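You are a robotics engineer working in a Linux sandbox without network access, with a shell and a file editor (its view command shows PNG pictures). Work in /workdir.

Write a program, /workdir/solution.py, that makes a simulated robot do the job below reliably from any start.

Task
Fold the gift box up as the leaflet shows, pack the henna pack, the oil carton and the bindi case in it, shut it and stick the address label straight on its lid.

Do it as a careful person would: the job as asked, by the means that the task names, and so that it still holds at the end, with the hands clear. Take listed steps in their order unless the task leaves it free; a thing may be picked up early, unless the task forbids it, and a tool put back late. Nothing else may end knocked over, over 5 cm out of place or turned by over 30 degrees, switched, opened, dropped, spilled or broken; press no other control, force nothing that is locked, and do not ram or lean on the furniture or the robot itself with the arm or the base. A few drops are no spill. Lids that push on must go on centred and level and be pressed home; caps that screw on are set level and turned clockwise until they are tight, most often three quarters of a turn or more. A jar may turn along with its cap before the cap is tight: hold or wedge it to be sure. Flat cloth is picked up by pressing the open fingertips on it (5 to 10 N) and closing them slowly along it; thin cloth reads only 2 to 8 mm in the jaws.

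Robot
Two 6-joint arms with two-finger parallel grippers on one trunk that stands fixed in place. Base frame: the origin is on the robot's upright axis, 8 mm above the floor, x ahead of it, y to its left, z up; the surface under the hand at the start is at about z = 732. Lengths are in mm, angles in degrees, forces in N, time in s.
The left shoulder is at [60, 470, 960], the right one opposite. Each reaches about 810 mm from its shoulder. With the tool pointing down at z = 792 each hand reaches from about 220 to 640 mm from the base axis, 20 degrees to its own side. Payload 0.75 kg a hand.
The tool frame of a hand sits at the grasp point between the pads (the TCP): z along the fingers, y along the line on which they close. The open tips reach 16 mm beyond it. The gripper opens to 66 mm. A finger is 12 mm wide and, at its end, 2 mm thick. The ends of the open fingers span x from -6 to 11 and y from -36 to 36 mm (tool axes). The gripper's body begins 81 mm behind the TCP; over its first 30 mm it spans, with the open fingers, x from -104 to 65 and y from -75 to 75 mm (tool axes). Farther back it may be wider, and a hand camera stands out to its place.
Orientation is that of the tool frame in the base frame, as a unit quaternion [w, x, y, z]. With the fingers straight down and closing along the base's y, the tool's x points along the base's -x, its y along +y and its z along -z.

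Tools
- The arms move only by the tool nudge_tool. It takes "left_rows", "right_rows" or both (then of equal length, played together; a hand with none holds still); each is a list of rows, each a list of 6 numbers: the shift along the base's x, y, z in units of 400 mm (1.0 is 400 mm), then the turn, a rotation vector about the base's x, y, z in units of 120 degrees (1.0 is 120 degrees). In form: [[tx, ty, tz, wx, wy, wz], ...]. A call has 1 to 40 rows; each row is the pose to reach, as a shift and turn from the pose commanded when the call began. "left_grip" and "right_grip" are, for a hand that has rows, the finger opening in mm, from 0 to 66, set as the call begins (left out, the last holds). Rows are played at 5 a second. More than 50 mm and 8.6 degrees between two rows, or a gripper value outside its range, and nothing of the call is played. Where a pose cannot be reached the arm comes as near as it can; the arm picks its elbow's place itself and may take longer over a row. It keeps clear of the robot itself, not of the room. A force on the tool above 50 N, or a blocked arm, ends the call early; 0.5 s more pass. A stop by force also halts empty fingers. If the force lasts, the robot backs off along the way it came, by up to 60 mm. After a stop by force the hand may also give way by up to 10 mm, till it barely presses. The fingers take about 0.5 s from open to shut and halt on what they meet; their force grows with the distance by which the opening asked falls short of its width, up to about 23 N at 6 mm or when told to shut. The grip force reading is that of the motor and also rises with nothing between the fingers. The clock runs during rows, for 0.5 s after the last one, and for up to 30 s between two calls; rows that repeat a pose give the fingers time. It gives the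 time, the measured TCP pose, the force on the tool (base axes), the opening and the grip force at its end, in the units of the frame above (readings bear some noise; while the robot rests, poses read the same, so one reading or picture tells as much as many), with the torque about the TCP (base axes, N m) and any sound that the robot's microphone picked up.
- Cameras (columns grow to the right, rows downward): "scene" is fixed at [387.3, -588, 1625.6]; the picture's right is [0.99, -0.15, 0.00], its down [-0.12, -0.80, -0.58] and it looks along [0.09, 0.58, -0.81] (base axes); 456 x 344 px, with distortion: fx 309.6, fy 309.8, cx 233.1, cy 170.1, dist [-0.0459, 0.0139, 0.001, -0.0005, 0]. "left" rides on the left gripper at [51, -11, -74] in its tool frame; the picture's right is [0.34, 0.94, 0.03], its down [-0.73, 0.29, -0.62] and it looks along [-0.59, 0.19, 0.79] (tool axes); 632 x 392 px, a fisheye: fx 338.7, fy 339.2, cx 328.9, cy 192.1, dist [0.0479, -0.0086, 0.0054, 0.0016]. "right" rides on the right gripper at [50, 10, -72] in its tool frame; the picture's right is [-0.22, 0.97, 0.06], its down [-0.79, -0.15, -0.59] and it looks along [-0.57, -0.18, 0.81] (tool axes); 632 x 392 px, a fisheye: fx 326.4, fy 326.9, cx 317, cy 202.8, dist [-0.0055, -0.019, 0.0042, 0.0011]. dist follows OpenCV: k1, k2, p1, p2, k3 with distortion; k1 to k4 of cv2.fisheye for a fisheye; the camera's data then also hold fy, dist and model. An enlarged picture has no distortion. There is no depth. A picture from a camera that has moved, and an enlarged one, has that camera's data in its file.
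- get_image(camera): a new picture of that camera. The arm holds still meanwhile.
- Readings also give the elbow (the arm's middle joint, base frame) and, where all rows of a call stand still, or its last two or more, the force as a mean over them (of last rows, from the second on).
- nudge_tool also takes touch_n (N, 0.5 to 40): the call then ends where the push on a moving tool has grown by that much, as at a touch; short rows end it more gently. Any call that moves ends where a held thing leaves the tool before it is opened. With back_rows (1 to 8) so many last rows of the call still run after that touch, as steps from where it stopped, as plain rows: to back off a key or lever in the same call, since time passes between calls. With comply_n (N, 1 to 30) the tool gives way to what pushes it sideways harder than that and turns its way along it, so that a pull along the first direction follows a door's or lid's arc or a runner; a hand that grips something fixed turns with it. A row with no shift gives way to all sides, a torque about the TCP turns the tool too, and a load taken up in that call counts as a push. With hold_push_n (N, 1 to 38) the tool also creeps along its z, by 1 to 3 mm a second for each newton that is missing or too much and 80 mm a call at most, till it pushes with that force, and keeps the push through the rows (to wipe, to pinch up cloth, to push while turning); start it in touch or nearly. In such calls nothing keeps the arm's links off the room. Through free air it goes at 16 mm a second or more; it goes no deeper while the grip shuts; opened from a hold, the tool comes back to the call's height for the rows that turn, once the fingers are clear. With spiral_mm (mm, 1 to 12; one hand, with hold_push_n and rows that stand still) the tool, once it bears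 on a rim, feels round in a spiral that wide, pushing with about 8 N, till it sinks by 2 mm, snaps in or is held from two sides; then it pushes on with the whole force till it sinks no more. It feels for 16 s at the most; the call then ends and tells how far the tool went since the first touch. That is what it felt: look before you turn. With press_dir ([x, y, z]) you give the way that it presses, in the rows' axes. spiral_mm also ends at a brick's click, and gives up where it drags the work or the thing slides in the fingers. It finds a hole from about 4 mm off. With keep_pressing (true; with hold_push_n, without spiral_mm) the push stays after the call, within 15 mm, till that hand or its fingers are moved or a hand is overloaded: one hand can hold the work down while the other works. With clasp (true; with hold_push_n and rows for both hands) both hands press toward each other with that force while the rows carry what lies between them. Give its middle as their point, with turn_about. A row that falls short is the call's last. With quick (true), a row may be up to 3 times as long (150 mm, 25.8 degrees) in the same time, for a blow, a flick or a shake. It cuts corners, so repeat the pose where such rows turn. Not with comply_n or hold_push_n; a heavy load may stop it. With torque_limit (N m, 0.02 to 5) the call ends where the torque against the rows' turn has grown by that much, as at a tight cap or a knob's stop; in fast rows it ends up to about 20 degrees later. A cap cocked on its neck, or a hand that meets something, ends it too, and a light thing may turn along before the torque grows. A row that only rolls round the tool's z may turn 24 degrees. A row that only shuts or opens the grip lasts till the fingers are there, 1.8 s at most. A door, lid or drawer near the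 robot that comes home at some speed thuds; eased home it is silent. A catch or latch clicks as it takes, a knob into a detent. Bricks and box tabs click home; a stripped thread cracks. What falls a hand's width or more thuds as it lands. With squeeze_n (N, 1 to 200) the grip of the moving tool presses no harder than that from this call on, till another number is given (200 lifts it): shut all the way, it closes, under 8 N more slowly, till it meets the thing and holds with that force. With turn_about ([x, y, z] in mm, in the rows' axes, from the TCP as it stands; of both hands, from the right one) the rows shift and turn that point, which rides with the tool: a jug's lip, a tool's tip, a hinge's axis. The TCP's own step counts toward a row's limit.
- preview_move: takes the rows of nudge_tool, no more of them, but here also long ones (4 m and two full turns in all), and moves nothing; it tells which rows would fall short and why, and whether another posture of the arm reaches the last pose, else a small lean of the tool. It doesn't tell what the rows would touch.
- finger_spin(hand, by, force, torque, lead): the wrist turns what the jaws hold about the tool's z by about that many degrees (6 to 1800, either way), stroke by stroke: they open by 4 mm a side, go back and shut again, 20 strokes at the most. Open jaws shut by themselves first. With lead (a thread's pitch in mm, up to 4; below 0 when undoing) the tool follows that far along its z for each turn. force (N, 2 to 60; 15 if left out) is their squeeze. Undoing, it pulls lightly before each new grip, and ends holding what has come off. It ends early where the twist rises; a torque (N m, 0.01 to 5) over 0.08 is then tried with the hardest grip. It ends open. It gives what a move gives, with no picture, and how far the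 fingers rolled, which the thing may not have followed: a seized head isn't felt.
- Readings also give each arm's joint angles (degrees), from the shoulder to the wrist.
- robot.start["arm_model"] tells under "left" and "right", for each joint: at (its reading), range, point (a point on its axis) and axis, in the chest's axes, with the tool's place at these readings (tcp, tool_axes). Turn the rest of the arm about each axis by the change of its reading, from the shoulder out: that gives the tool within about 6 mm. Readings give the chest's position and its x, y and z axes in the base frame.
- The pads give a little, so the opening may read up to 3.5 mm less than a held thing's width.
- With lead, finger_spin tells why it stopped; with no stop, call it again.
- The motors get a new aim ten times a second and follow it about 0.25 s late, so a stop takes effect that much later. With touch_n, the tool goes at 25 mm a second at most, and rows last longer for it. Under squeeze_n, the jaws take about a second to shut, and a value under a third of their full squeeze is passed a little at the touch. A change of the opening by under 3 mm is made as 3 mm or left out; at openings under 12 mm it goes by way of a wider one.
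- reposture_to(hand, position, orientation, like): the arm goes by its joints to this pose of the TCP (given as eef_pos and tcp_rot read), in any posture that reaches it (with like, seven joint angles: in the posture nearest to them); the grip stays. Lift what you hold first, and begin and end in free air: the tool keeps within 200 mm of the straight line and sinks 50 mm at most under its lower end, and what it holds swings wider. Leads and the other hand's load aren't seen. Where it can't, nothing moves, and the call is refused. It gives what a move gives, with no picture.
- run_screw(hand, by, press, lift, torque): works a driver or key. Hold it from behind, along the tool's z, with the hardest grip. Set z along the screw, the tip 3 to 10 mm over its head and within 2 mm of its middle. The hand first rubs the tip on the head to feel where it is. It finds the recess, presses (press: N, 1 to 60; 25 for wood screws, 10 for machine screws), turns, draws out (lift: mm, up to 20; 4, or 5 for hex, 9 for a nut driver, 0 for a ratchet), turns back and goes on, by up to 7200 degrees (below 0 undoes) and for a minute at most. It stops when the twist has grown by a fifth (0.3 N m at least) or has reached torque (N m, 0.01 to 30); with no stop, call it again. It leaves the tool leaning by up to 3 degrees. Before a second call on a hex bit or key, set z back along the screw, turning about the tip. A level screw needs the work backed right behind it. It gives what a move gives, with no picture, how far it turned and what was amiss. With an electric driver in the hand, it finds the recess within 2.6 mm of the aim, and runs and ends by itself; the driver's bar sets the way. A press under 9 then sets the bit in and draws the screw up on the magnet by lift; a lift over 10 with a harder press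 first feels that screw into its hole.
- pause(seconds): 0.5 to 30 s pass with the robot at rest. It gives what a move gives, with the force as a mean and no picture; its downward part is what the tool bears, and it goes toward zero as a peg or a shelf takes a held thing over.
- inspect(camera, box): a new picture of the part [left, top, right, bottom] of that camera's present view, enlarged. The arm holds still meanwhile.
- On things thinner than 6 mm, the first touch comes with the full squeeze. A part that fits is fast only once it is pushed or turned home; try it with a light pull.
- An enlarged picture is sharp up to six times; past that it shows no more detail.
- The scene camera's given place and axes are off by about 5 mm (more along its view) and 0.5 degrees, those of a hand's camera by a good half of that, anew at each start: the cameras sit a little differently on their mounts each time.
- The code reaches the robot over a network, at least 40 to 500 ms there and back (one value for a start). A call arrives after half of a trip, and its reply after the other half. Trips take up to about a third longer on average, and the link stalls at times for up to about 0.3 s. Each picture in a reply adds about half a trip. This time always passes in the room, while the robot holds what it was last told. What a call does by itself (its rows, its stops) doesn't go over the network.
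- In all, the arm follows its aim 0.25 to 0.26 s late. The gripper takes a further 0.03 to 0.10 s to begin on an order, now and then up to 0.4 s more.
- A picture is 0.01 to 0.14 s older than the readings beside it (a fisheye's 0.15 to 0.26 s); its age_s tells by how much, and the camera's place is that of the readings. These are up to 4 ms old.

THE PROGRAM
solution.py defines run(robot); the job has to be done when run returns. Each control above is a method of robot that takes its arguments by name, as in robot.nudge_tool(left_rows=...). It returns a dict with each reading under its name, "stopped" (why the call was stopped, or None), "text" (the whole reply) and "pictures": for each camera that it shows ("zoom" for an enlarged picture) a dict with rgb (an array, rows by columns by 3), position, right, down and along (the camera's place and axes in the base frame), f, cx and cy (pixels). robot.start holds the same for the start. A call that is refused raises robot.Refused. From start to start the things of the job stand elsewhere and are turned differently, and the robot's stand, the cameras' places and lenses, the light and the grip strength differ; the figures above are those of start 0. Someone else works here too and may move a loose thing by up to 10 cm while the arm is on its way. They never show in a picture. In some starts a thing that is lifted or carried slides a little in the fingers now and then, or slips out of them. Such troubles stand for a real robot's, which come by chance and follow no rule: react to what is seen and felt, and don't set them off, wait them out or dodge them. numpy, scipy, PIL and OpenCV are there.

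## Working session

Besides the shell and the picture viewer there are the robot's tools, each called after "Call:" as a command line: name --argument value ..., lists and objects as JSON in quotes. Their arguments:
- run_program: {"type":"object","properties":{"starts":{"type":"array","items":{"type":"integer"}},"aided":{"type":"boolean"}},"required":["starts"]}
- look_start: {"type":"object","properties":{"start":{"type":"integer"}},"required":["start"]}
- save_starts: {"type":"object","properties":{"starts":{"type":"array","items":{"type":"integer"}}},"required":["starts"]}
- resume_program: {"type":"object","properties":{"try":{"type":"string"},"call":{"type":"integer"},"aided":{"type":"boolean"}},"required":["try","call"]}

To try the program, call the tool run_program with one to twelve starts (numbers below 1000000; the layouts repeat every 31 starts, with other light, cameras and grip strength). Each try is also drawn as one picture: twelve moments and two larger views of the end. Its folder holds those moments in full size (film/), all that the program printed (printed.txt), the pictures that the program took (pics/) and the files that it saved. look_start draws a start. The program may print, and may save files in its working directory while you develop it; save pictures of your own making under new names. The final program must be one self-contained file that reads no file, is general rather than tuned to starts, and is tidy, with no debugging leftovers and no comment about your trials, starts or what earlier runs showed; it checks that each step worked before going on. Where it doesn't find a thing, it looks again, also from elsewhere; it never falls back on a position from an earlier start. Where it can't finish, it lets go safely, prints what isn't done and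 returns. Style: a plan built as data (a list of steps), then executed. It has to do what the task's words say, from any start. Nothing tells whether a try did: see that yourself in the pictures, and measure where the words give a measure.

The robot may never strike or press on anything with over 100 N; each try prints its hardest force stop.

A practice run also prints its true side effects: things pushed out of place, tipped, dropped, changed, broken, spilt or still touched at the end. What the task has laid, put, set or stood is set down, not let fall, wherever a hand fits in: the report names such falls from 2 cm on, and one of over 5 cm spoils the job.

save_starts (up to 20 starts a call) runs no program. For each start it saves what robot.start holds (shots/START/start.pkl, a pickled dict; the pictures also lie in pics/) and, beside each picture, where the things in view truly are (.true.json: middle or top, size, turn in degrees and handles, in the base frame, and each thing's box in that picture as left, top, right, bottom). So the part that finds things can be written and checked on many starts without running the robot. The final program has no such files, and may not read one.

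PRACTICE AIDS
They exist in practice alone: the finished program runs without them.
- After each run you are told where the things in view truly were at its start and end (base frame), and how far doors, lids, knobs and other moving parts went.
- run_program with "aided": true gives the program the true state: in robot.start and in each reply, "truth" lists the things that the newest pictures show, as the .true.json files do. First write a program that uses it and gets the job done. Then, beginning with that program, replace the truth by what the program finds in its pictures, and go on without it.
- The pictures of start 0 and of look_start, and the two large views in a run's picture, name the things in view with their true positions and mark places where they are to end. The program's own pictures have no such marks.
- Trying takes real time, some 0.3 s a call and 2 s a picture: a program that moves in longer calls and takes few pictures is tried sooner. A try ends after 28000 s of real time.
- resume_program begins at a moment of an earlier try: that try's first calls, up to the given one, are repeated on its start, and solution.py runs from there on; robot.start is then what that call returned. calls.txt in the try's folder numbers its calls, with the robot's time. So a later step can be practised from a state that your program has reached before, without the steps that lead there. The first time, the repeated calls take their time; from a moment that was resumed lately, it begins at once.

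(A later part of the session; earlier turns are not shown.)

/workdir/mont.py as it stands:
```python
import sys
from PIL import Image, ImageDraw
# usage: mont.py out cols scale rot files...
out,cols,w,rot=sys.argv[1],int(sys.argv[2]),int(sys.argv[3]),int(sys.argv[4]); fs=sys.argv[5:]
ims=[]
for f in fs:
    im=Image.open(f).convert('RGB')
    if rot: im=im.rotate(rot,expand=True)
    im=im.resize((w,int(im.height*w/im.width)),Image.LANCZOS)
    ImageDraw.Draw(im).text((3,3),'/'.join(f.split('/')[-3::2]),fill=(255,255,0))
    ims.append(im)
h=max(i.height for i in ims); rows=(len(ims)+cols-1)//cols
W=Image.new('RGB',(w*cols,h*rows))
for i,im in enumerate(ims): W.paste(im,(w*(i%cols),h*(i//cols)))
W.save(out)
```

```bash
cd /workdir && cat src/60_pack.py
```

```text
    # ------------------------------------------------------------ packing

    def way_in(self, slot, along, width=30):
        """Waypoints that bring a gift to its slot, tilted so that the hand clears the walls and the open lid."""
        x, y, roll, tilt, slide = slot
        r = attitude(tilt, 0, roll) @ ry(along) if roll == -90 else attitude(8, tilt, roll)
        low = vec(x, y, CARD + 4 + GRASP_HEIGHT + width / 2 * abs(sin(tilt)))
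        descent = (70, slide), (35, slide), (12, 0), (0, 0), (0, slide)
        return ([at(point, attitude(15, 0, roll) @ ry(along * (roll == -90))) for point in ((-30, 185, 100), (-25, 60, 100))]
                + [at(low - distance * r[:, 2] + (shift, 0, 0), r) for distance, shift in descent])

    def best_grasp(self, gift, slot):
        """The most upright fingertip pose that takes a gift by its long sides, and its lean along the gift."""
        arm, obstacles, found = self.arms["left"], self.obstacles(), []
        leans = [along for along in ((0, -8, 8, -16, 16) if slot[2] == -90 else (8, 0, 16))
                 if all(arm.reaches(self.placed("left", waypoint)[:2]) for waypoint in self.way_in(slot, along))]
        for turn, along, across in itertools.product((0, 180), leans, (0, -6, 6, -12, 12, -18, 18)):
            rotation = gift.pose[1] @ rz(turn) @ rx(across) @ ry(along) @ DOWN
            position = gift.pose[0] + (GRASP_HEIGHT - gift.size[2] / 2 + abs(sin(across)) * gift.size[1] / 2) * UP
            way = [(position + z * UP, rotation) for z in (0, 40, 80)]
            if all(arm.reaches(pose, 2) for pose in way):
                cramped = max(0, 10 - min(clearance(pose, obstacles) for pose in way))
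                twisted = abs(arm.joints_for(way[0])[5] + 60)
                found.append((abs(along - leans[0]) + 2 * abs(across) + 3 * cramped + twisted / 40, way[0], along))
        if not found:
            raise Failed(f"the {gift.name} is out of reach")
        return min(found, key=lambda entry: entry[0])[1:]

    def approach(self, name, slot):
        """Bring the open fingers over a gift; if it is no longer under them, find it anew."""
        gift = self.find(name)
        for _ in range(3):
            if self.in_box(name):
                raise Failed(f"the {name} lies in the box already")
            (position, rotation), along = self.best_grasp(gift, slot)
            self.travel("left", (position, rotation), 90)
            self.rig.move({"left": [(position + 40 * UP, rotation)]}, 120, dwell=1)
            seen, (share,) = fit_block([self.rig.look("left")], gift, (3, 3, 0.01, 0.01, 0.01, 3, 0.01, 0.01, 0.01))
            log('  hover', seen.pose[0] - gift.pose[0], share)  # DEV
            if share > 0.3 and np.linalg.norm(seen.pose[0] - gift.pose[0]) < 5:
                break
            before, gift = gift, self.find(name)
            if np.linalg.norm(before.pose[0] - gift.pose[0]) < 4:
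                self.travel("left", (position, rotation), 90)
                break
        return gift, (position, rotation), along

    def in_box(self, name):
        return name in self.things and np.all(np.abs(apply(invert(self.box), self.things[name].pose[0])[:2]) < (52, 88))

    def holds(self, gift):
        return gift.size[1] - 7 < self.arms["left"].width < gift.size[1] + 13

    def check_hold(self, gift):
        if not self.holds(gift):
            del self.things[gift.name]
            raise Failed(f"the {gift.name} slipped out of the fingers")

    def watch_box(self):
        """Set the right hand's camera on the box; gives a test of whether the box is still where it was."""
        self.move("right", [at((-15, 270, 150), attitude(10, 28, -90))], 150, grip=66, dwell=1)
        view = self.rig.look("right")
        state = refine_box([view], self.box, self.angles, [])
        edges = Edges(view, *state)
        shown = edges.evidence(*state) > 0

        def unmoved():
            edges.view = self.rig.look("right")
            log('  watch %.0f of %d' % (edges.evidence(*state)[shown].sum(), shown.sum()))  # DEV
            return edges.evidence(*state)[shown].sum() >= 0

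        return unmoved

    def pack(self, name, slot):
        box_unmoved = self.watch_box()
        gift, (position, rotation), along = self.approach(name, slot)
        above = position + 80 * UP, rotation
        self.rig.move({"left": [(position + 30 * UP, rotation)]}, 100, {"left": min(66, gift.size[1] + 21)}, 1)
        self.rig.move({"left": [(position, rotation)]}, 50, dwell=1)
        self.rig.move({"left": [(position, rotation)]}, grips={"left": 0}, dwell=6, squeeze_n=GENTLE_GRIP)
        if not self.holds(gift):
            raise Failed(f"the fingers missed the {name}")
        try:
            self.rig.move({"left": [above]})
            self.check_hold(gift)
            self.put(gift, slot, along, box_unmoved)
        except Failed:
            if self.holds(gift) and name in self.things:
                self.travel("left", above, 90, load=gift.size[0])
                self.rig.move({"left": [above, (position + 2 * UP, rotation)]}, 60)
            raise

    def put(self, gift, slot, along, box_unmoved):
        arm = self.arms["left"]
        width = arm.width + 1
        way = self.way_in(slot, along, width)
        self.travel("left", self.placed("left", way[0]), 90, load=gift.size[0])
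        if not box_unmoved():
            raise Failed("the box has moved")
        for path, speed in ((way[:1], 100), (way[1:4], 100), (way[4:], 40)):
            self.move("left", path, speed, dwell=1)
            self.check_hold(gift)
            if np.linalg.norm(arm.tip[0] - arm.goal[0]) > 12:
                self.move("left", way[3::-1], 60)
                raise Failed(f"something is in the {gift.name}'s way")
        self.rig.grip("left", np.hypot(width, gift.size[2]) + 2.5, squeeze_n=200)
        del self.things[gift.name]
        self.laid_in.add(gift.name)
        self.move("left", way[3:4], 40)
        self.move("left", way[2::-1], 140)

    def packed(self, name):
        """Whether two of three signs say so: a gift was let go in the box, its colour shows there, it is not found elsewhere."""
        views, size = self.survey({}), USUAL_SIZES[name]
        inside = apply(self.box, list(itertools.product(range(-46, 47, 2), range(-76, 77, 2), (CARD + size[2],))))
        card = apply(self.box, list(itertools.product((50,), range(-60, 61, 10), range(40, 111, 10))))
        areas = [4 * np.nansum(sample(tinted(view, name, card), view.project(inside))) for view in views]
        log('  packed', name, vec(*areas) / size[0] / size[1])  # DEV
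        signs = [name in self.laid_in or self.in_box(name), max(areas) > 0.25 * size[0] * size[1]]
        self.laid_in.discard(name)
        if sum(signs) == 1:
            with contextlib.suppress(Failed):
                self.find(name)
            signs.append(name not in self.things or self.in_box(name))
            self.rest("left")
        return sum(signs) == 2

    # ------------------------------------------------------------ shutting

    def lid_crease(self, point, flat, lid=None):
        pose = panel_poses(self.angles if lid is None else dict(self.angles, lid=lid))["lid"]
        return Hinge(apply(pose, vec(*point, CARD / 2)), pose[1] @ vec(*flat, 0), pose[1] @ UP), pose[1] @ ry(90)

    def twist(self, starts, hinge, r, radius, angle):
        """Take a free panel, which stands at its start angle, in each hand at once; then bend them over in turn."""
        def spot(a, back=0.0):
            return at(hinge.behind(a, radius, 0), matrix_of(a * np.cross(hinge.flat, hinge.square)) @ r, (2, 0, back - 6))

        for hand, start in starts.items():
            self.move(hand, [spot(start, 50)], 140, grip=40)
            self.move(hand, [spot(start)], 80)
        self.rig.move({hand: [self.arms[hand].goal] for hand in starts}, grips=dict.fromkeys(starts, 0), dwell=4)
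        if not all(0.7 < self.arms[hand].width < 6 for hand in starts):
            raise Failed("the fingers missed the card")
        held = {}
        for hand, start in starts.items():
            angles = [a for a in sweep(start, angle, 5) if self.can_follow(hand, [spot(a)])]
            held[hand] = angles[-1]
            self.move(hand, [spot(a) for a in angles], 60)
            self.wait(11)
            self.move(hand, [spot(a) for a in angles[::-1] if a > 0.41 * held[hand]], 80)
        for hand, angle in held.items():
            self.move(hand, [spot(KEPT_SHARE * angle)], 80)
            self.rig.grip(hand, 20)
            self.move(hand, [spot(KEPT_SHARE * angle, 50), spot(0, 50)], 100)

    def bend_wings(self):
        hinge, lid = self.lid_crease((174, 77), (0, 1))
        self.move(HANDS, [at((20, 150, 180), attitude(0, 21, -90))], 150)
        self.twist({hand: self.angles[hand + " wing"] for hand in HANDS}, hinge, lid @ attitude(0, 21, -90), 32, 126)
        self.move(HANDS, [at((30, 160, 170), attitude(0, 25, -90))], 150)

    def crease_wing(self, sides):
        """Fold the slackest of some wings on with one fingertip, and close the other finger on the lid's back."""
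        def spot(a, width, back=0.0):
            return at(hinge.behind(a, 29), lid @ attitude(0, 68, -90), (-5, -width / 2, back))

        hand = min(sides, key=lambda side: self.angles[side + " wing"])
        (hinge, lid), first = self.lid_crease((168, 77), (0, 1)), min(self.angles[hand + " wing"], 78)
        self.pin_wall(OTHER[hand])
        self.move(hand, [at((30, 160, 170), attitude(0, 25, -90)), spot(first, 36, 32)], 140, grip=36)
        self.move(hand, [spot(first, 36, 8)] + [spot(a, 36) for a in sweep(first, 115)], 50)
        for a, width in ((127, 26), (140, 21.5), (152, 16.5)):
            self.move(hand, [spot(a, width)], 50, grip=width)
        self.wait(10)
        position, r, _ = spot(a, width)
        self.move(hand, [at(position + (-6, 8, 0), r)], 50, grip=50)
        self.move(hand, [at(position + (-10, 60, 15), r)], 80)

    def bend_flap(self):
        hand, (hinge, lid) = self.near, self.lid_crease((202.6, 63), (1, 0))
        self.pin_wall(OTHER[hand])
        self.move(hand, [at((0, 160, 190), attitude(0, 45, 20))], 150)
        self.twist({hand: self.angles["flap"]}, hinge, lid @ attitude(0, 66, 90), 27, 100)
        self.move(hand, [at((0, 160, 190), attitude(0, 45, 20))], 150)

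    def shut_lid(self):
        """Swing the lid down with one fingertip on its back and one bending the flap just enough to pass the front wall.

        The flap keeps its spring, which holds the lid shut.
        """
        def astride(lid, flap, force, width=29, back=0.0):
            hinge, axes = self.lid_crease((202.6, 0), (1, 0), lid)
            return at(hinge.behind(flap, 27), axes @ attitude(-8 - lid / 4.5, 20, -90), (4, -width / 2, back), -force * hinge.flat)

        def on_top(lid, force, above=0.0):
            hinge, _ = self.lid_crease((181, 4), (1, 0), lid)
            return at(hinge.behind(0, 0) + above * UP, attitude(4, 21, -90), (7.5, 18, 0), -force * UP)

        hand, lid, flap = self.near, self.angles["lid"], min(self.angles["flap"], 56)
        self.pin_wall(OTHER[hand], 29)
        self.move(hand, [at((20, 130, 215), attitude(0, 25, -90))], 140, grip=34)
        if lid < 66:
            self.move(hand, [astride(lid, flap, 0, 34, 32)], 140)
            self.move(hand, [astride(lid, flap, 0, 34, 8)] + [astride(lid, a, (a - flap) / 12, 34) for a in sweep(flap, 100)], 50)
            self.move(hand, [astride(lid, 100, 4)], grip=29)
            self.move(hand, [astride(a, np.interp(a, (30, 55), (100, 112)), 5) for a in sweep(lid, 72, 5)], 60)
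            self.move(hand, [astride(72, 100, 0)], 40)
        else:
            self.move(hand, [on_top(75, 0, 40)], 140)
        self.move(hand, [on_top(75, 2)], 80, grip=36)
        self.move(hand, [on_top(a, 3) for a in sweep(80, 90, 5)] + [on_top(90, 9)], 40)
        self.pressed_home = self.arms[hand].tip[0][2] - self.arms[hand].goal[0][2] < 3.5
        self.wait(15)
        self.move(hand, [on_top(90, 0), on_top(90, 0, 60)], 40)

    def is_shut(self):
        """Whether the lid was felt to go all the way down and is seen to stay there rather than ajar."""
        pressed_home, self.pressed_home = self.pressed_home, False
        self.angles.update({"flap": 88, "left wing": 89, "right wing": 89})
        views = self.survey({"lid": 91})
        ajar = track_box(views, self.box, dict(self.angles, lid=50, flap=50), {"lid": (0, 60), "flap": (20, 80)})
        log('  shut', [round(agreement(views, *state).sum()) for state in ((self.box, self.angles), ajar)])  # DEV
        self.box, self.angles = max((self.box, self.angles), ajar, key=lambda state: agreement(views, *state).sum())
        return pressed_home and self.angles["lid"] > 76
```

View /tmp/a.png

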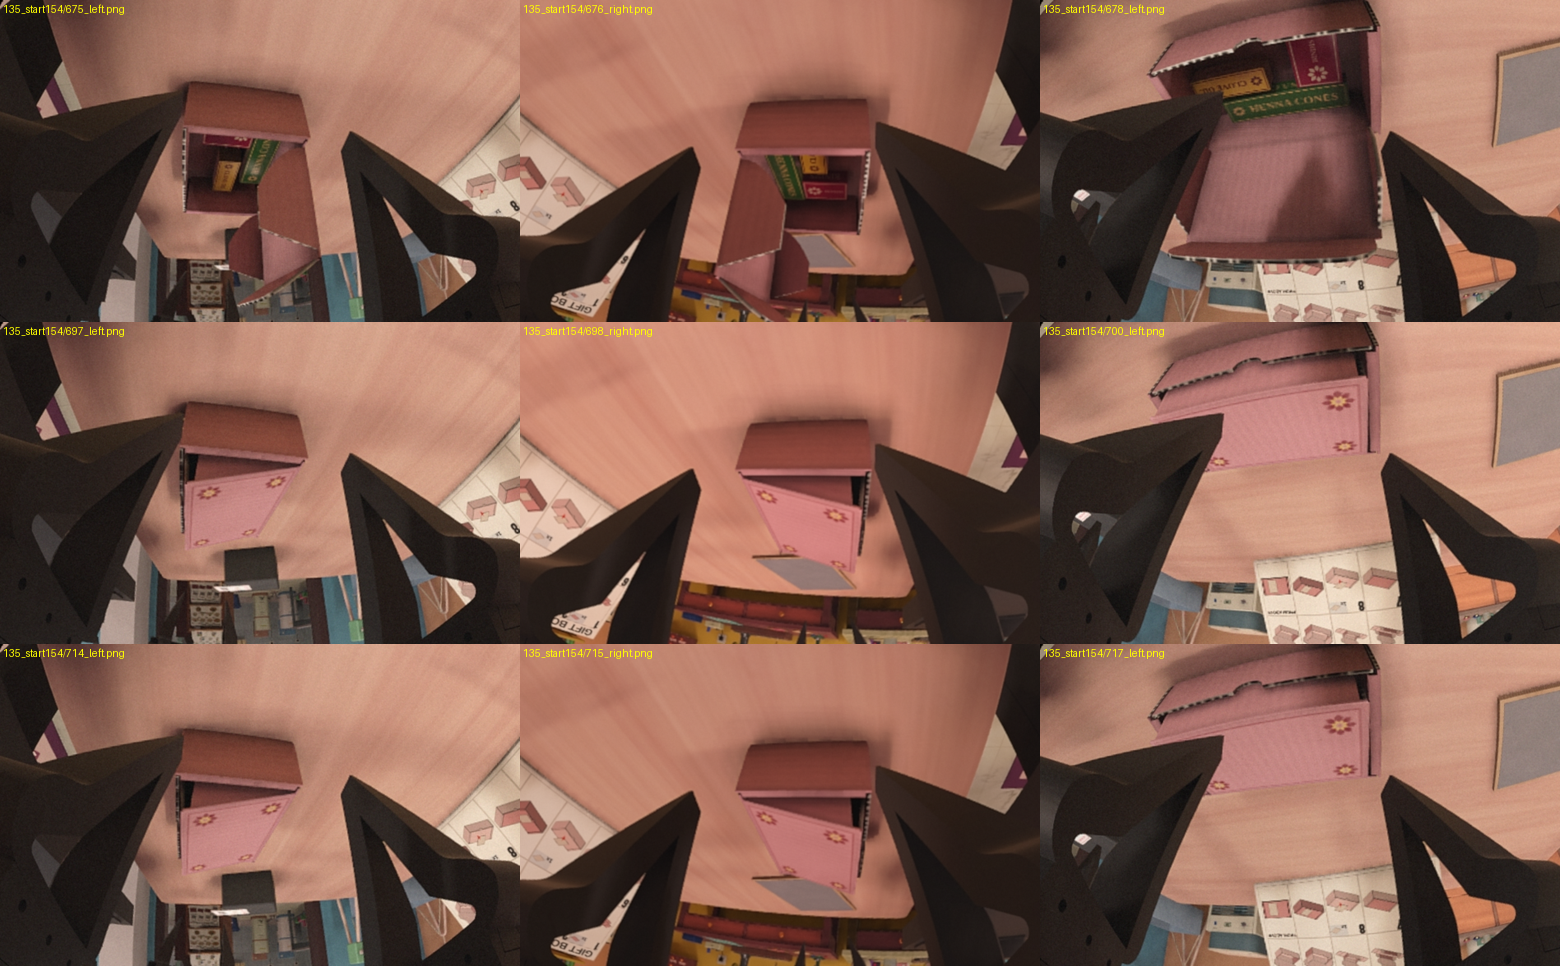

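View /tmp/in.png

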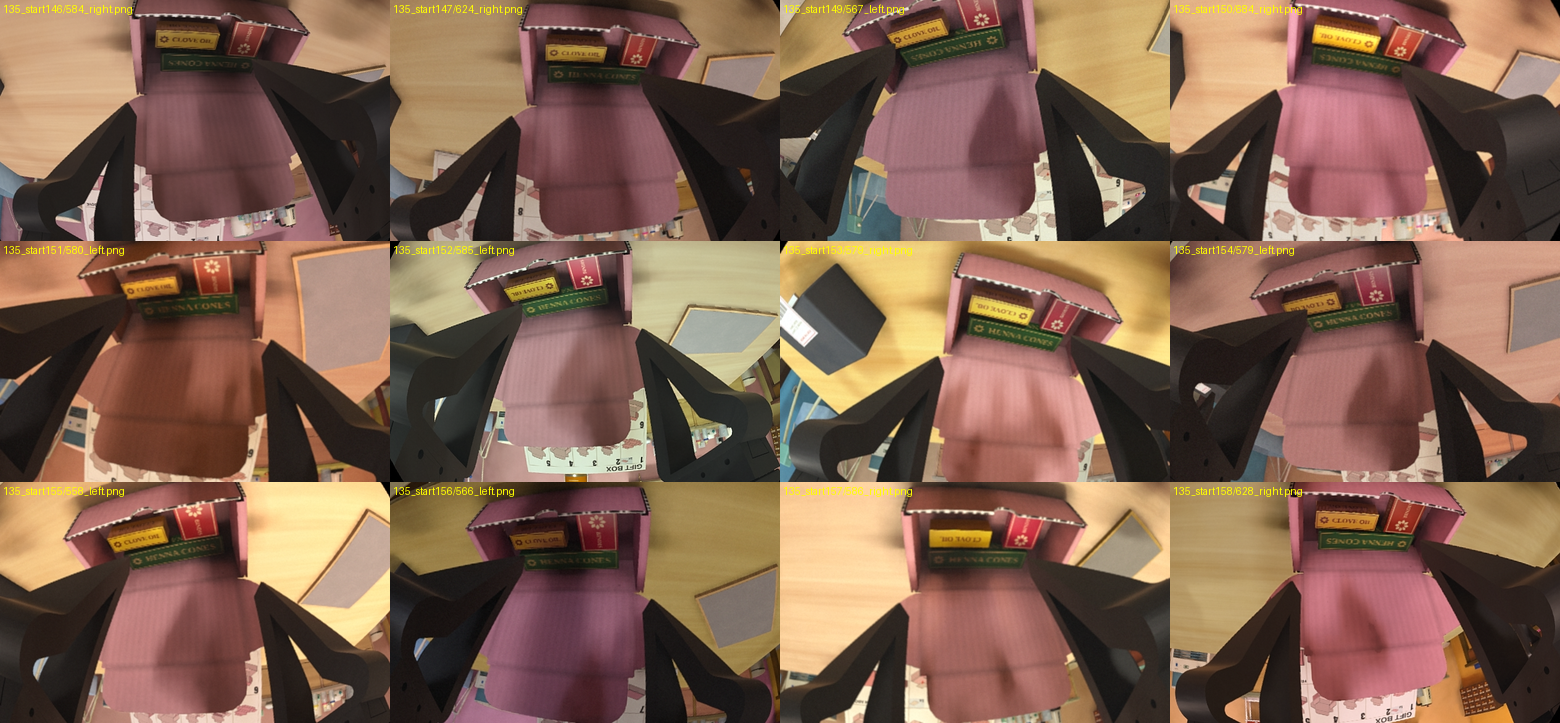

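View /tmp/end.png

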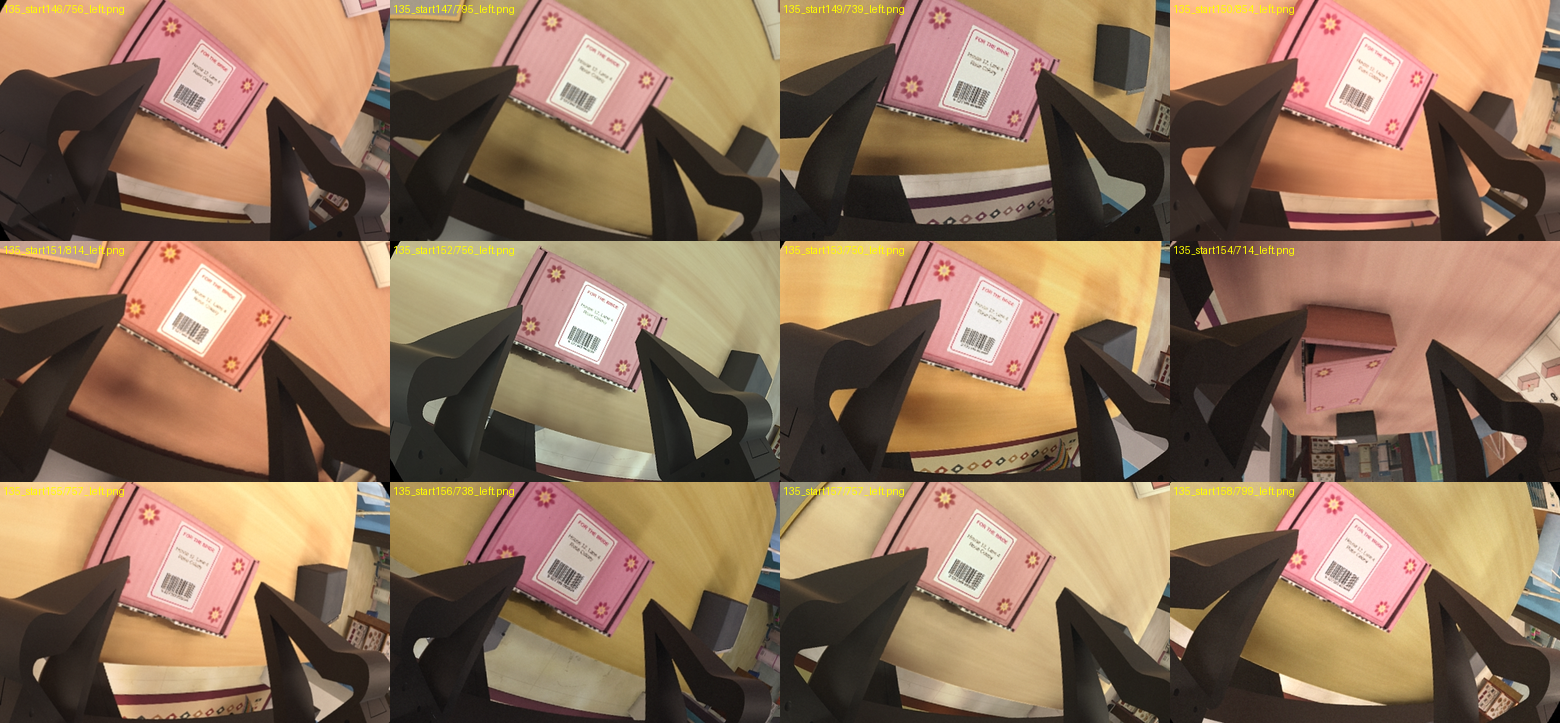

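```bash
cd /workdir && cat dev/probe.py && cp dev/probe.py solution.py && cat src/70_plan.py
```

```text
import cv2, numpy as np
def run(robot):
    s=robot.start
    for h in('left','right'): print(h,s[h+'_eef_pos'],s[h+'_width'],s[h+'_contact_force'])
    ims=[robot.get_image(camera=c)['pictures'][c]['rgb'] for c in('left','right')]
    z=robot.inspect(camera='scene',box=[170,130,280,215])['pictures']['zoom']['rgb']
    ims.append(cv2.resize(np.asarray(z,np.uint8),(508,392)))
    cv2.imwrite('probe.png',np.hstack(ims).astype(np.uint8)[...,::-1])


# ---------------------------------------------------------------- the plan

Step = collections.namedtuple("Step", "title action check tries needs", defaults=(3, None))


def make_plan(job):
    def find(name):
        return Step(f"find the {name}", lambda: job.find(name), lambda: name in job.things, 2)

    def place(title, needs):
        return Step(f"make room to {title}", lambda: job.make_room(needs), lambda: not job.better_place(needs), 8)

    def fold(title, action, angle, slack, *panels, needs=None):
        return Step(title, action, lambda: job.stands(dict.fromkeys(panels, angle), slack), 5, needs)

    def ears(side):
        return fold(f"fold in the {side} ears", lambda: job.fold_ears(side), 96, 16, f"{side} back ear", f"{side} front ear")

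    def wings(title, *sides):
        return fold(title, lambda: job.crease_wing(sides), 93, 13, *(f"{side} wing" for side in sides), needs=FOR_SHUTTING)

    def pack(name, *slot):
        return Step(f"pack the {name}", lambda: job.pack(name, slot), lambda: job.packed(name), 5, FOR_PACKING)

    return [
        Step("find the flat box", job.calibrate, lambda: job.box is not None),
        find(BOARD),
        find(LABEL),
        place("fold", FOR_FOLDING),
        fold("raise the front wall", job.raise_front, 42, 25, "front"),
        fold("crease the front wall", job.crease_front, 84, 16, "front"),
        fold("raise the back wall", job.raise_back, 62, 22, "back"),
        fold("crease the back wall", job.crease_back, 84, 16, "back"),
        ears("left"),
        ears("right"),
        fold("square the front and back walls", job.square_walls, 86, 12, "front", "back"),
        fold("raise the right side wall", lambda: job.raise_side("right"), 48, 20, "right outer"),
        Step("roll in the right side wall", job.roll_right_side, lambda: job.side_locked("right")),
        place("fold the left side wall", FOR_LEFT_WALL),
        fold("raise the left side wall", lambda: job.raise_side("left"), 48, 20, "left outer"),
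        Step("roll in the left side wall", job.roll_left_side, lambda: job.side_locked("left")),
        fold("press the side walls home", lambda: job.pin_wall(HANDS), 90, 13, "left outer", "right outer"),
        place("pack", FOR_PACKING),
        pack(HENNA, 30, 0, -90, 28, 0),
        pack(OIL, -9, -30, -90, 11, 6),
        pack(BINDI, -19, 39, -180, -7, 12),
        place("shut the lid", FOR_SHUTTING),
        fold("bend the lid's wings", job.bend_wings, 76, 15, "left wing", "right wing", needs=FOR_SHUTTING),
        wings("crease the lid's left wing", "left"),
        wings("crease the lid's other wing", "right", "left"),
        fold("bend the tuck flap", job.bend_flap, 56, 16, "flap", needs=FOR_SHUTTING),
        Step("shut the lid", job.shut_lid, job.is_shut, 2),
        Step("peel the label off its feeder", job.peel_label, job.holds_label),
        Step("stick the label on the lid", job.stick_label, job.label_sits, 1),
    ]


def carry_out(job, step):
    for _ in range(step.tries):
        try:
            if step.needs and job.better_place(step.needs):
                job.make_room(step.needs)
            step.action()
        except Failed as trouble:
            print(f"Trouble at '{step.title}': {trouble}.")
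            log('TROUBLE', traceback.format_exc())  # DEV
            job.draw_back()
        if step.check():
            return
        log('CHECK FAILED', step.title)  # DEV
    raise Failed("its check failed")


def run(robot):
    job = Job(Rig(robot))
    plan = make_plan(job)
    try:
        while plan:
            carry_out(job, plan[0])
            plan.pop(0)
        print("The box is folded, packed, shut and labelled.")
    except (Failed, robot.Refused) as trouble:
        print(f"Could not {plan[0].title}: {trouble}. Not done: {'; '.join(step.title for step in plan)}.")
        with contextlib.suppress(Failed, robot.Refused):
            job.draw_back()
    if job.box:
        with contextlib.suppress(Failed, robot.Refused):
            job.rest(HANDS)
```

Call:
resume_program --try "135_start154" --call 618 --aided true

```text
start 154: the program ran to its end; ended at 1338 s after 3 calls; force stops 0; side effects: none; picture: runs/136_start154/film.png
truly, at the start (base frame, mm): gift box middle [366.0, -70.0, 751.0], turned -100.0 degrees; henna pack middle [472.0, 287.0, 766.0], turned 14.0 degrees; gift box inside top [370.0, -71.0, 752.0], turned -100.0 degrees; oil carton middle [442.0, 353.0, 768.0], turned -123.0 degrees; bindi case middle [399.0, 449.0, 766.0], turned -83.0 degrees; address label middle [446.0, -357.0, 824.0], turned -70.0 degrees; gift box front wall middle [290.0, -57.0, 751.0], turned to 0.0 degrees (shut 90.0, open 0.0); gift box left front ear middle [309.0, 49.0, 751.0], turned to -0.0 degrees (shut 90.0, open 0.0); gift box right front ear middle [273.0, -163.0, 751.0], turned to -0.0 degrees (shut 90.0, open 0.0); gift box left outer wall middle [386.0, 43.0, 751.0], turned to -0.0 degrees (shut 90.0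, open 0.0); gift board middle [434.0, 364.0, 753.0], turned -164.0 degrees; gift box right outer wall middle [347.0, -183.0, 751.0], turned to -0.0 degrees (shut 90.0, open 0.0); gift box left wall top middle [391.0, 73.0, 751.0], turned to -0.0 degrees (shut 90.0, open 0.0); gift box left inner wall middle [396.0, 101.0, 751.0], turned to -0.0 degrees (shut 90.0, open 0.0); gift box back wall middle [443.0, -83.0, 751.0], turned to -0.0 degrees (shut 90.0, open 0.0); gift box right wall top middle [342.0, -213.0, 751.0], turned to -0.0 degrees (shut 90.0, open 0.0)
truly, at the end (base frame, mm): gift box middle [387.0, 1.0, 751.0], turned -90.0 degrees; henna pack middle [421.0, 4.0, 761.0], turned 91.0 degrees; gift box inside top [391.0, 1.0, 752.0], turned -90.0 degrees; oil carton middle [386.0, -41.0, 763.0], turned -90.0 degrees; bindi case middle [378.0, 41.0, 761.0], turned 180.0 degrees; address label middle [446.0, -357.0, 824.0], turned -70.0 degrees; gift box tuck flap middle [417.0, 1.0, 916.0], turned to 56.2 degrees (shut 90.0, open 0.0); gift box left lid wing middle [418.0, 78.0, 854.0], turned to 89.8 degrees (shut 90.0, open 0.0); gift box right lid wing middle [418.0, -77.0, 854.0], turned to 84.8 degrees (shut 90.0, open 0.0); gift box right wall top middle [387.0, -84.0, 804.0], turned to 92.4 degrees (shut 90.0, open 0.0); gift box left wall top middle [387.0, 86.0, 803.0], turned to 94.5 degrees (shut 90.0, open 0.0); gift box lid middle [437.0, 1.0, 854.0], turned to 1.3 degrees (shut 90.0, open 0.0); gift box front wall middle [335.0, 1.0, 777.0], turned to 89.6 degrees (shut 90.0, open 0.0); gift box left front ear middle [358.0, 86.0, 776.0], turned to 89.6 degrees (shut 90.0, open 0.0); gift box right outer wall middle [387.0, -87.0, 777.0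], turned to 89.5 degrees (shut 90.0, open 0.0); gift box right inner wall middle [387.0, -80.0, 778.0], turned to 86.8 degrees (shut 90.0, open 0.0)
truly, parts that move: gift box front wall turns from 90 (shut) to 0 (open) degrees: 0 at the start, 0 to 137 on the way, 89.6 at the end; gift box left front ear turns from 90 (shut) to 0 (open) degrees: -0 at the start, -5 to 162.5 on the way, 89.6 at the end; gift box right front ear turns from 90 (shut) to 0 (open) degrees: -0 at the start, -5 to 160.5 on the way, 89.7 at the end; gift box left outer wall turns from 90 (shut) to 0 (open) degrees: -0 at the start, -0 to 90.5 on the way, 89.5 at the end; gift box right outer wall turns from 90 (shut) to 0 (open) degrees: -0 at the start, -0.7 to 92.1 on the way, 89.5 at the end; gift box left wall top turns from 90 (shut) to 0 (open) degrees: -0 at the start, -0.5 to 99.2 on the way, 94.5 at the end; gift box left inner wall turns from 90 (shut) to 0 (open) degrees: -0 at the start, -0 to 110.3 on the way, 84.7 at the end; gift box back wall turns from 90 (shut) to 0 (open) degrees: -0 at the start, -0 to 109.3 on the way, 90.2 at the end
left [321.6, 44.1, 910.7] 66.1 [-1.9, 5.4, 0.0]
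right [370.2, -181.9, 886.3] 66.1 [3.8, 1.6, -1.7]
```

```bash
cd /workdir && cp dev/solution_135.py solution.py && ls runs/135_start154/pics/*.png | sed 's/.*\///' | awk -F_ '$1>440 && $1<585' | tr '\n' ' '; echo; sed -n 430,535p runs/135_start154/calls.txt | awk '{printf "%s:%s ", $1, substr($4,1,3)}'
```

```text
447_left.png 448_right.png 450_left.png 453_right.png 456_left.png 460_left.png 463_left.png 466_left.png 469_left.png 472_left.png 476_left.png 483_right.png 493_left.png 494_right.png 496_left.png 499_right.png 502_left.png 505_left.png 508_left.png 511_left.png 515_left.png 518_left.png 524_right.png 534_left.png 535_right.png 537_left.png 540_right.png 544_left.png 547_left.png 550_left.png 553_left.png 556_left.png 559_left.png 565_right.png 576_left.png 577_right.png 579_left.png 584_left.png 
430:get 431:nud 432:nud 433:nud 434:nud 435:nud 436:nud 437:nud 438:nud 439:nud 440:get 441:get 442:nud 443:get 444:nud 445:nud 446:get 447:nud 448:nud 449:get 450:nud 451:nud 452:get 453:nud 454:nud 455:get 456:nud 457:nud 458:get 459:nud 460:nud 461:get 462:nud 463:nud 464:get 465:nud 466:nud 467:nud 468:nud 469:nud 470:get 471:nud 472:nud 473:nud 474:nud 475:nud 476:nud 477:nud 478:nud 479:nud 480:get 481:get 482:nud 483:get 484:nud 485:nud 486:get 487:nud 488:nud 489:get 490:nud 491:nud 492:get 493:nud 494:nud 495:get 496:nud 497:nud 498:get 499:nud 500:nud 501:get 502:nud 503:nud 504:get 505:nud 506:nud 507:nud 508:nud 509:nud 510:get 511:nud 512:nud 513:nud 514:nud 515:nud 516:nud 517:nud 518:nud 519:nud 520:get 521:get 522:nud 523:get 524:nud 525:nud 526:nud 527:nud 528:get 529:get 530:nud 531:get 532:nud 533:nud 534:nud 535:nud 
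```

```bash
cd /workdir && cat src/38_things.py && sed -n 1,200p src/52_look.py
```

```text
# ---------------------------------------------------------------- the gifts, their board and the label

HENNA, OIL, BINDI, BOARD, LABEL = "henna pack", "oil carton", "bindi case", "gift board", "address label"
FEEDER_HEIGHT, BOARD_RIM = 75.0, 7.0
USUAL_SIZES = {HENNA: vec(124, 29, 17), OIL: vec(69, 23, 22), BINDI: vec(48, 39, 16), BOARD: vec(226, 145, 8), LABEL: vec(78, 55, 0.2)}
CORNERS = np.array(list(itertools.product((-0.5, 0.5), repeat=3)))


@functools.lru_cache(maxsize=40)
def shade(view, name):
    """An image that is higher on a thing than around it; NaN on what may hide it."""
    levels = np.log(view.smooth() + 12)
    if name != LABEL:
        levels = cv2.morphologyEx(levels, cv2.MORPH_OPEN, np.ones((5, 5)))
    red, blue = levels[..., 0] - levels[..., 1], levels[..., 2] - levels[..., 1]
    image = {HENNA: np.clip(2 * np.minimum(0.02 - red, -0.1 - blue), 0, 0.3),
             BINDI: np.clip(red - 0.35, 0, 0.3),
             OIL: np.clip(np.minimum(-0.45 - blue, 0.9 - 3 * np.abs(red - 0.22)), 0, 0.3),
             BOARD: 0.5 * levels[..., 2] - levels[..., 0], LABEL: 0.25 * levels[..., 2] - 0.5 * np.clip(red, 0.05, 0.45)}[name]
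    image = cv2.morphologyEx(image, cv2.MORPH_CLOSE, np.ones((5, 5)))
    if name == BOARD:
        gifts = np.maximum(shade(view, HENNA), shade(view, BINDI) - 0.1) > 0.15
        image[view.dark() | ndi.binary_dilation(gifts, iterations=4)] = np.nan
    return np.where(view.fingers, np.nan, image)


def tinted(view, name, card):
    """An image that is 1 where a gift's colour shows, judged against some points on the pink card."""
    levels = np.where(view.fingers, np.nan, np.moveaxis(np.log(view.smooth() + 12), -1, 0))
    red, green, blue = (level - np.nanmedian(sample(level, view.project(card))) for level in levels)
    r, b = red - green, blue - green
    found = {HENNA: (r < -0.28) & (b < -0.18), OIL: (r > -0.3) & (b < np.minimum(r - 0.3, -0.4)),
             BINDI: r > np.clip(0.35 - red, 0.25, 0.36)}
    return found[name].astype(np.float32)


class Block:
    """A thing with square corners: its pose, with x along its longest side, and its size."""

    def __init__(self, name, pose, size):
        self.name, self.pose, self.size = name, pose, size

    @property
    def corners(self):
        return apply(self.pose, CORNERS * self.size)

    def changed(self, x):
        """Shifted, turned and grown in its own axes; it grows upward from where it rests."""
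        return Block(self.name, compose(self.pose, (x[:3] + x[8] / 2 * UP, matrix_of(x[3:6]))), self.size + x[6:])

    def outline(self, view):
        """Points on its outline in a view, as blends of its corners, and the outward normals there."""
        pixels = view.project(self.corners)
        hull = cv2.convexHull(pixels.astype(np.float32), returnPoints=False)[:, 0]
        blends, normals = [], []
        for i, j in zip(hull, np.roll(hull, -1)):
            side = pixels[j] - pixels[i]
            for share in np.linspace(0, 1, int(np.clip(np.linalg.norm(side) / 5, 2, 24)) + 1)[1:-1]:
                blends.append(np.eye(8)[i] * (1 - share) + np.eye(8)[j] * share)
                normals.append(unit(vec(side[1], -side[0])))
        return np.reshape(blends, (-1, 8)), np.reshape(normals, (-1, 2))


def search_block(views, name, size, bottom, near, radius):
    """The likeliest place of a thing that rests at a height."""
    outline = both_halves([(-size[0] / 2, size[1] / 2), (size[0] / 2, size[1] / 2)])
    top, rotation = search_outline([(view, shade(view, name)) for view in views], outline, bottom + size[2],
                                   range(-90, 90, 5), 2 + size[1] / 75, 1.3, near, radius)
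    return Block(name, (top - size[2] / 2 * UP, rotation), size)


def fit_block(views, guess, spread, reaches=(18, 12, 8, 5, 4)):
    """Fit a thing to its outline in the views; gives it and, for each view, the share of the outline that agrees."""
    x, spread = np.zeros(9), vec(*spread)
    for reach in reaches:
        matches, block = [], guess.changed(x * spread)
        for view in views:
            blends, normals = block.outline(view)
            pixels = view.project(blends @ block.corners)
            shift, strength = steepest_drop(shade(view, guess.name), pixels, normals, reach)
            found = strength > 0.008
            matches.append((view, blends[found], (pixels + normals * shift[:, None])[found], normals[found], len(found)))

        def misses(x):
            corners = guess.changed(x * spread).corners
            return [np.sum((view.project(blends @ corners) - target) * normals, 1) for view, blends, target, normals, _ in matches]

        x = least_squares(lambda x: np.concatenate(misses(x) + [x] * 4), x, loss="cauchy", f_scale=max(1, reach / 4), max_nfev=8).x
    return guess.changed(x * spread), vec(*(np.sum(np.abs(miss) < 2.5) / match[-1] for miss, match in zip(misses(x), matches)))


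def match_block(views, name, table, near):
    """How well the best two views bear out a thing near a place, and the thing. A gift may also lie off its board, or on its side."""
    size, board = USUAL_SIZES[name], USUAL_SIZES[BOARD][2]
    ways = {BOARD: [(size, 0)], LABEL: [(size, FEEDER_HEIGHT)]}.get(name, itertools.product((size, size[[0, 2, 1]]), (board, 0)))
    spread = (8, 8, 2, 0.01, 0.01, 8, 0.5, 0.5, 0.01) if name == LABEL else (6, 6, 0.01, 0.01, 0.01, 8, *(size * (0.05, 0.04, 0.02)))
    found = []
    for rank, (size, bottom) in enumerate(ways):
        position, rotation = search_block(views, name, size, table + bottom, near, 110).pose
        for turn in (0, 90) if name == BINDI else (0,):
            block, shares = fit_block(views, Block(name, (position, rotation @ rz(turn)), size), spread)
            misshapen = max(0, np.abs(block.size / size - 1)[:2].max() - 0.1)
            found.append((np.sort(shares)[-2:].mean() - 0.08 * rank - misshapen, block))
    log('  match', name, np.array([f[0] for f in found]), max(found, key=lambda entry: entry[0])[1].size)  # DEV
    return max(found, key=lambda entry: entry[0])

    # ------------------------------------------------------------ looking

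    def calibrate(self):
        """Learn both arms' errors and the table's height from pictures of the flat blank."""
        rig = self.rig
        blank = find_blank(rig)
        rig.move({hand: [rest_pose(hand)] for hand in HANDS}, 160)
        shots = {hand: survey_blank(rig, hand, blank) for hand in HANDS}
        if min(map(len, shots.values())) < 7:
            raise Failed("too few pictures show the flat box")
        blank, misses = solve_calibration(rig, shots, blank)
        log("calibration", [len(s) for s in shots.values()], misses.round(1), blank[0], yaw_of(blank))  # DEV
        if np.sum(misses > 1.8) > 3:
            raise Failed("the pictures of the flat box disagree")
        for arm in self.arms.values():
            arm.learn_servo()
        self.box = self.first_place = blank

    def look_round(self, hand, target, distance):
        """Pictures of a place, each from as new a direction as the arm allows."""
        arm, obstacles, choices, rays = self.arms[hand], self.obstacles(), [], [vec(0, 0, 1)]
        bearing = atan2(*(target - shoulder(hand))[1::-1])
        for lean, tilt, roll in itertools.product(range(-30, 50, 15), range(-30, 31, 15), (-110, -70, -30, 10, 50, 90)):
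            tip = viewpoint(self.rig, hand, target, rz(bearing) @ ry(lean) @ rx(tilt) @ rz(roll * SIDE[hand]) @ DOWN, distance)
            q, ray = arm.joints_for(tip), unit(target - compose(tip, self.rig.mounts[hand])[0])
            if (ray[2] < -0.72 and tip[0][2] > self.box[0][2] + 105 and abs(q[3]) < 80
                    and arm.reaches(tip, 9) and clearance(tip, obstacles) > 30):
                choices.append((tip, q, ray))
        while choices:
            merits = [min(45, *(acos(ray @ other) for other in rays)) - 0.3 * acos(-ray[2]) - 0.06 * np.abs(q - arm.q).sum()
                      for _, q, ray in choices]
            tip, _, ray = choices.pop(int(np.argmax(merits)))
            rays.append(ray)
            self.travel(hand, tip, 105, grip=66)
            self.rig.move({hand: [tip]})
            yield self.rig.look(hand)

    def overview(self, hand, y):
        """Two pictures of the table on a hand's own side."""
        self.rest(hand)
        views = []
        for x, lean in ((250, 22), (380, 8)):
            self.rig.move({hand: [(vec(x, y * SIDE[hand], 1030), rz(-20 * SIDE[hand]) @ ry(lean) @ DOWN)]}, 160, {hand: 66}, 1)
            views.append(self.rig.look(hand))
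        return views

    def likely_places(self, hand, name):
        """Where a thing was last seen, where a gift shows on the board, then where pictures from above suggest it."""
        if name in self.things:
            yield self.things.pop(name).pose[0]
        size, bottom = USUAL_SIZES[name], self.box[0][2] + {BOARD: 0, LABEL: FEEDER_HEIGHT}.get(name, USUAL_SIZES[BOARD][2])
        if name not in (BOARD, LABEL):
            board = self.things[BOARD].pose[0]
            yield search_block(itertools.islice(self.look_round(hand, board, 270), 3), name, size, bottom, board, 120).pose[0]
        for y in (340, 220, 430):
            yield search_block(self.overview(hand, y), name, size, bottom, (430, (y - 40) * SIDE[hand]), 280).pose[0]

    def find(self, name):
        hand = "right" if name == LABEL else "left"
        for place in self.likely_places(hand, name):
            views, score = [], 0
            for view in itertools.islice(self.look_round(hand, place, 300 if name == BOARD else 210), 3):
                views.append(view)
                if len(views) > 1:
                    score, block = match_block(views, name, self.box[0][2], place)
                if score > 0.85:
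                    break
            if score > (0.43 if name == BOARD else 0.55):
                self.things[name] = block
                return block
        raise Failed(f"the {name} is nowhere to be seen")

    def survey(self, expected):
        """Learn the box's place and its panels' angles from both sides and from the front; gives the pictures."""
        ranges = {name: (0, 92 if name == "lid" else 110) if name in expected else (angle - 10, angle + 10)
                  for name, angle in self.angles.items()
                  if name in expected or (name in ("front", "back", "lid") and self.angles["back"] > 30)}
        angles = dict(self.angles, **expected)
        for hand in sorted(HANDS, key=lambda hand: -self.where(hand)[2]):
            self.stand_by(hand)
        self.rig.move({hand: [arm.goal] for hand, arm in self.arms.items()}, grips=dict.fromkeys(HANDS, 66), dwell=1)
        views = [self.rig.look(hand) for hand in HANDS]
        for hand in (self.near, OTHER[self.near]):
            self.hover(hand, (-60, 45, 150), attitude(18, 5, -25), dwell=1)
            views.append(self.rig.look(hand))
            self.stand_by(hand)
            box, seen = track_box(views, self.box if len(views) == 3 else search_box(views, self.box, angles), angles, ranges)
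            evidence = agreement(views, box, seen)
            log('  survey', len(views), '%.0f of %d' % (evidence.sum(), np.count_nonzero(evidence)))  # DEV
            if evidence.sum() > (0.35 if len(views) == 3 else 0.05) * np.count_nonzero(evidence):
                self.box, self.angles = box, seen
                return views
        raise Failed("the box does not look as it should")

    def stands(self, expected, slack):
        """Whether panels are seen at the angles expected."""
        self.survey(expected)
        return all(abs(self.angles[name] - angle) <= slack for name, angle in expected.items())
```

```bash
cd /workdir && P=runs/135_start154/pics; python3 mont.py /tmp/a.png 3 520 0 $P/456_left.png $P/460_left.png $P/463_left.png $P/466_left.png $P/469_left.png $P/472_left.png $P/476_left.png $P/496_left.png $P/537_left.png
```

```text
(no output)
```

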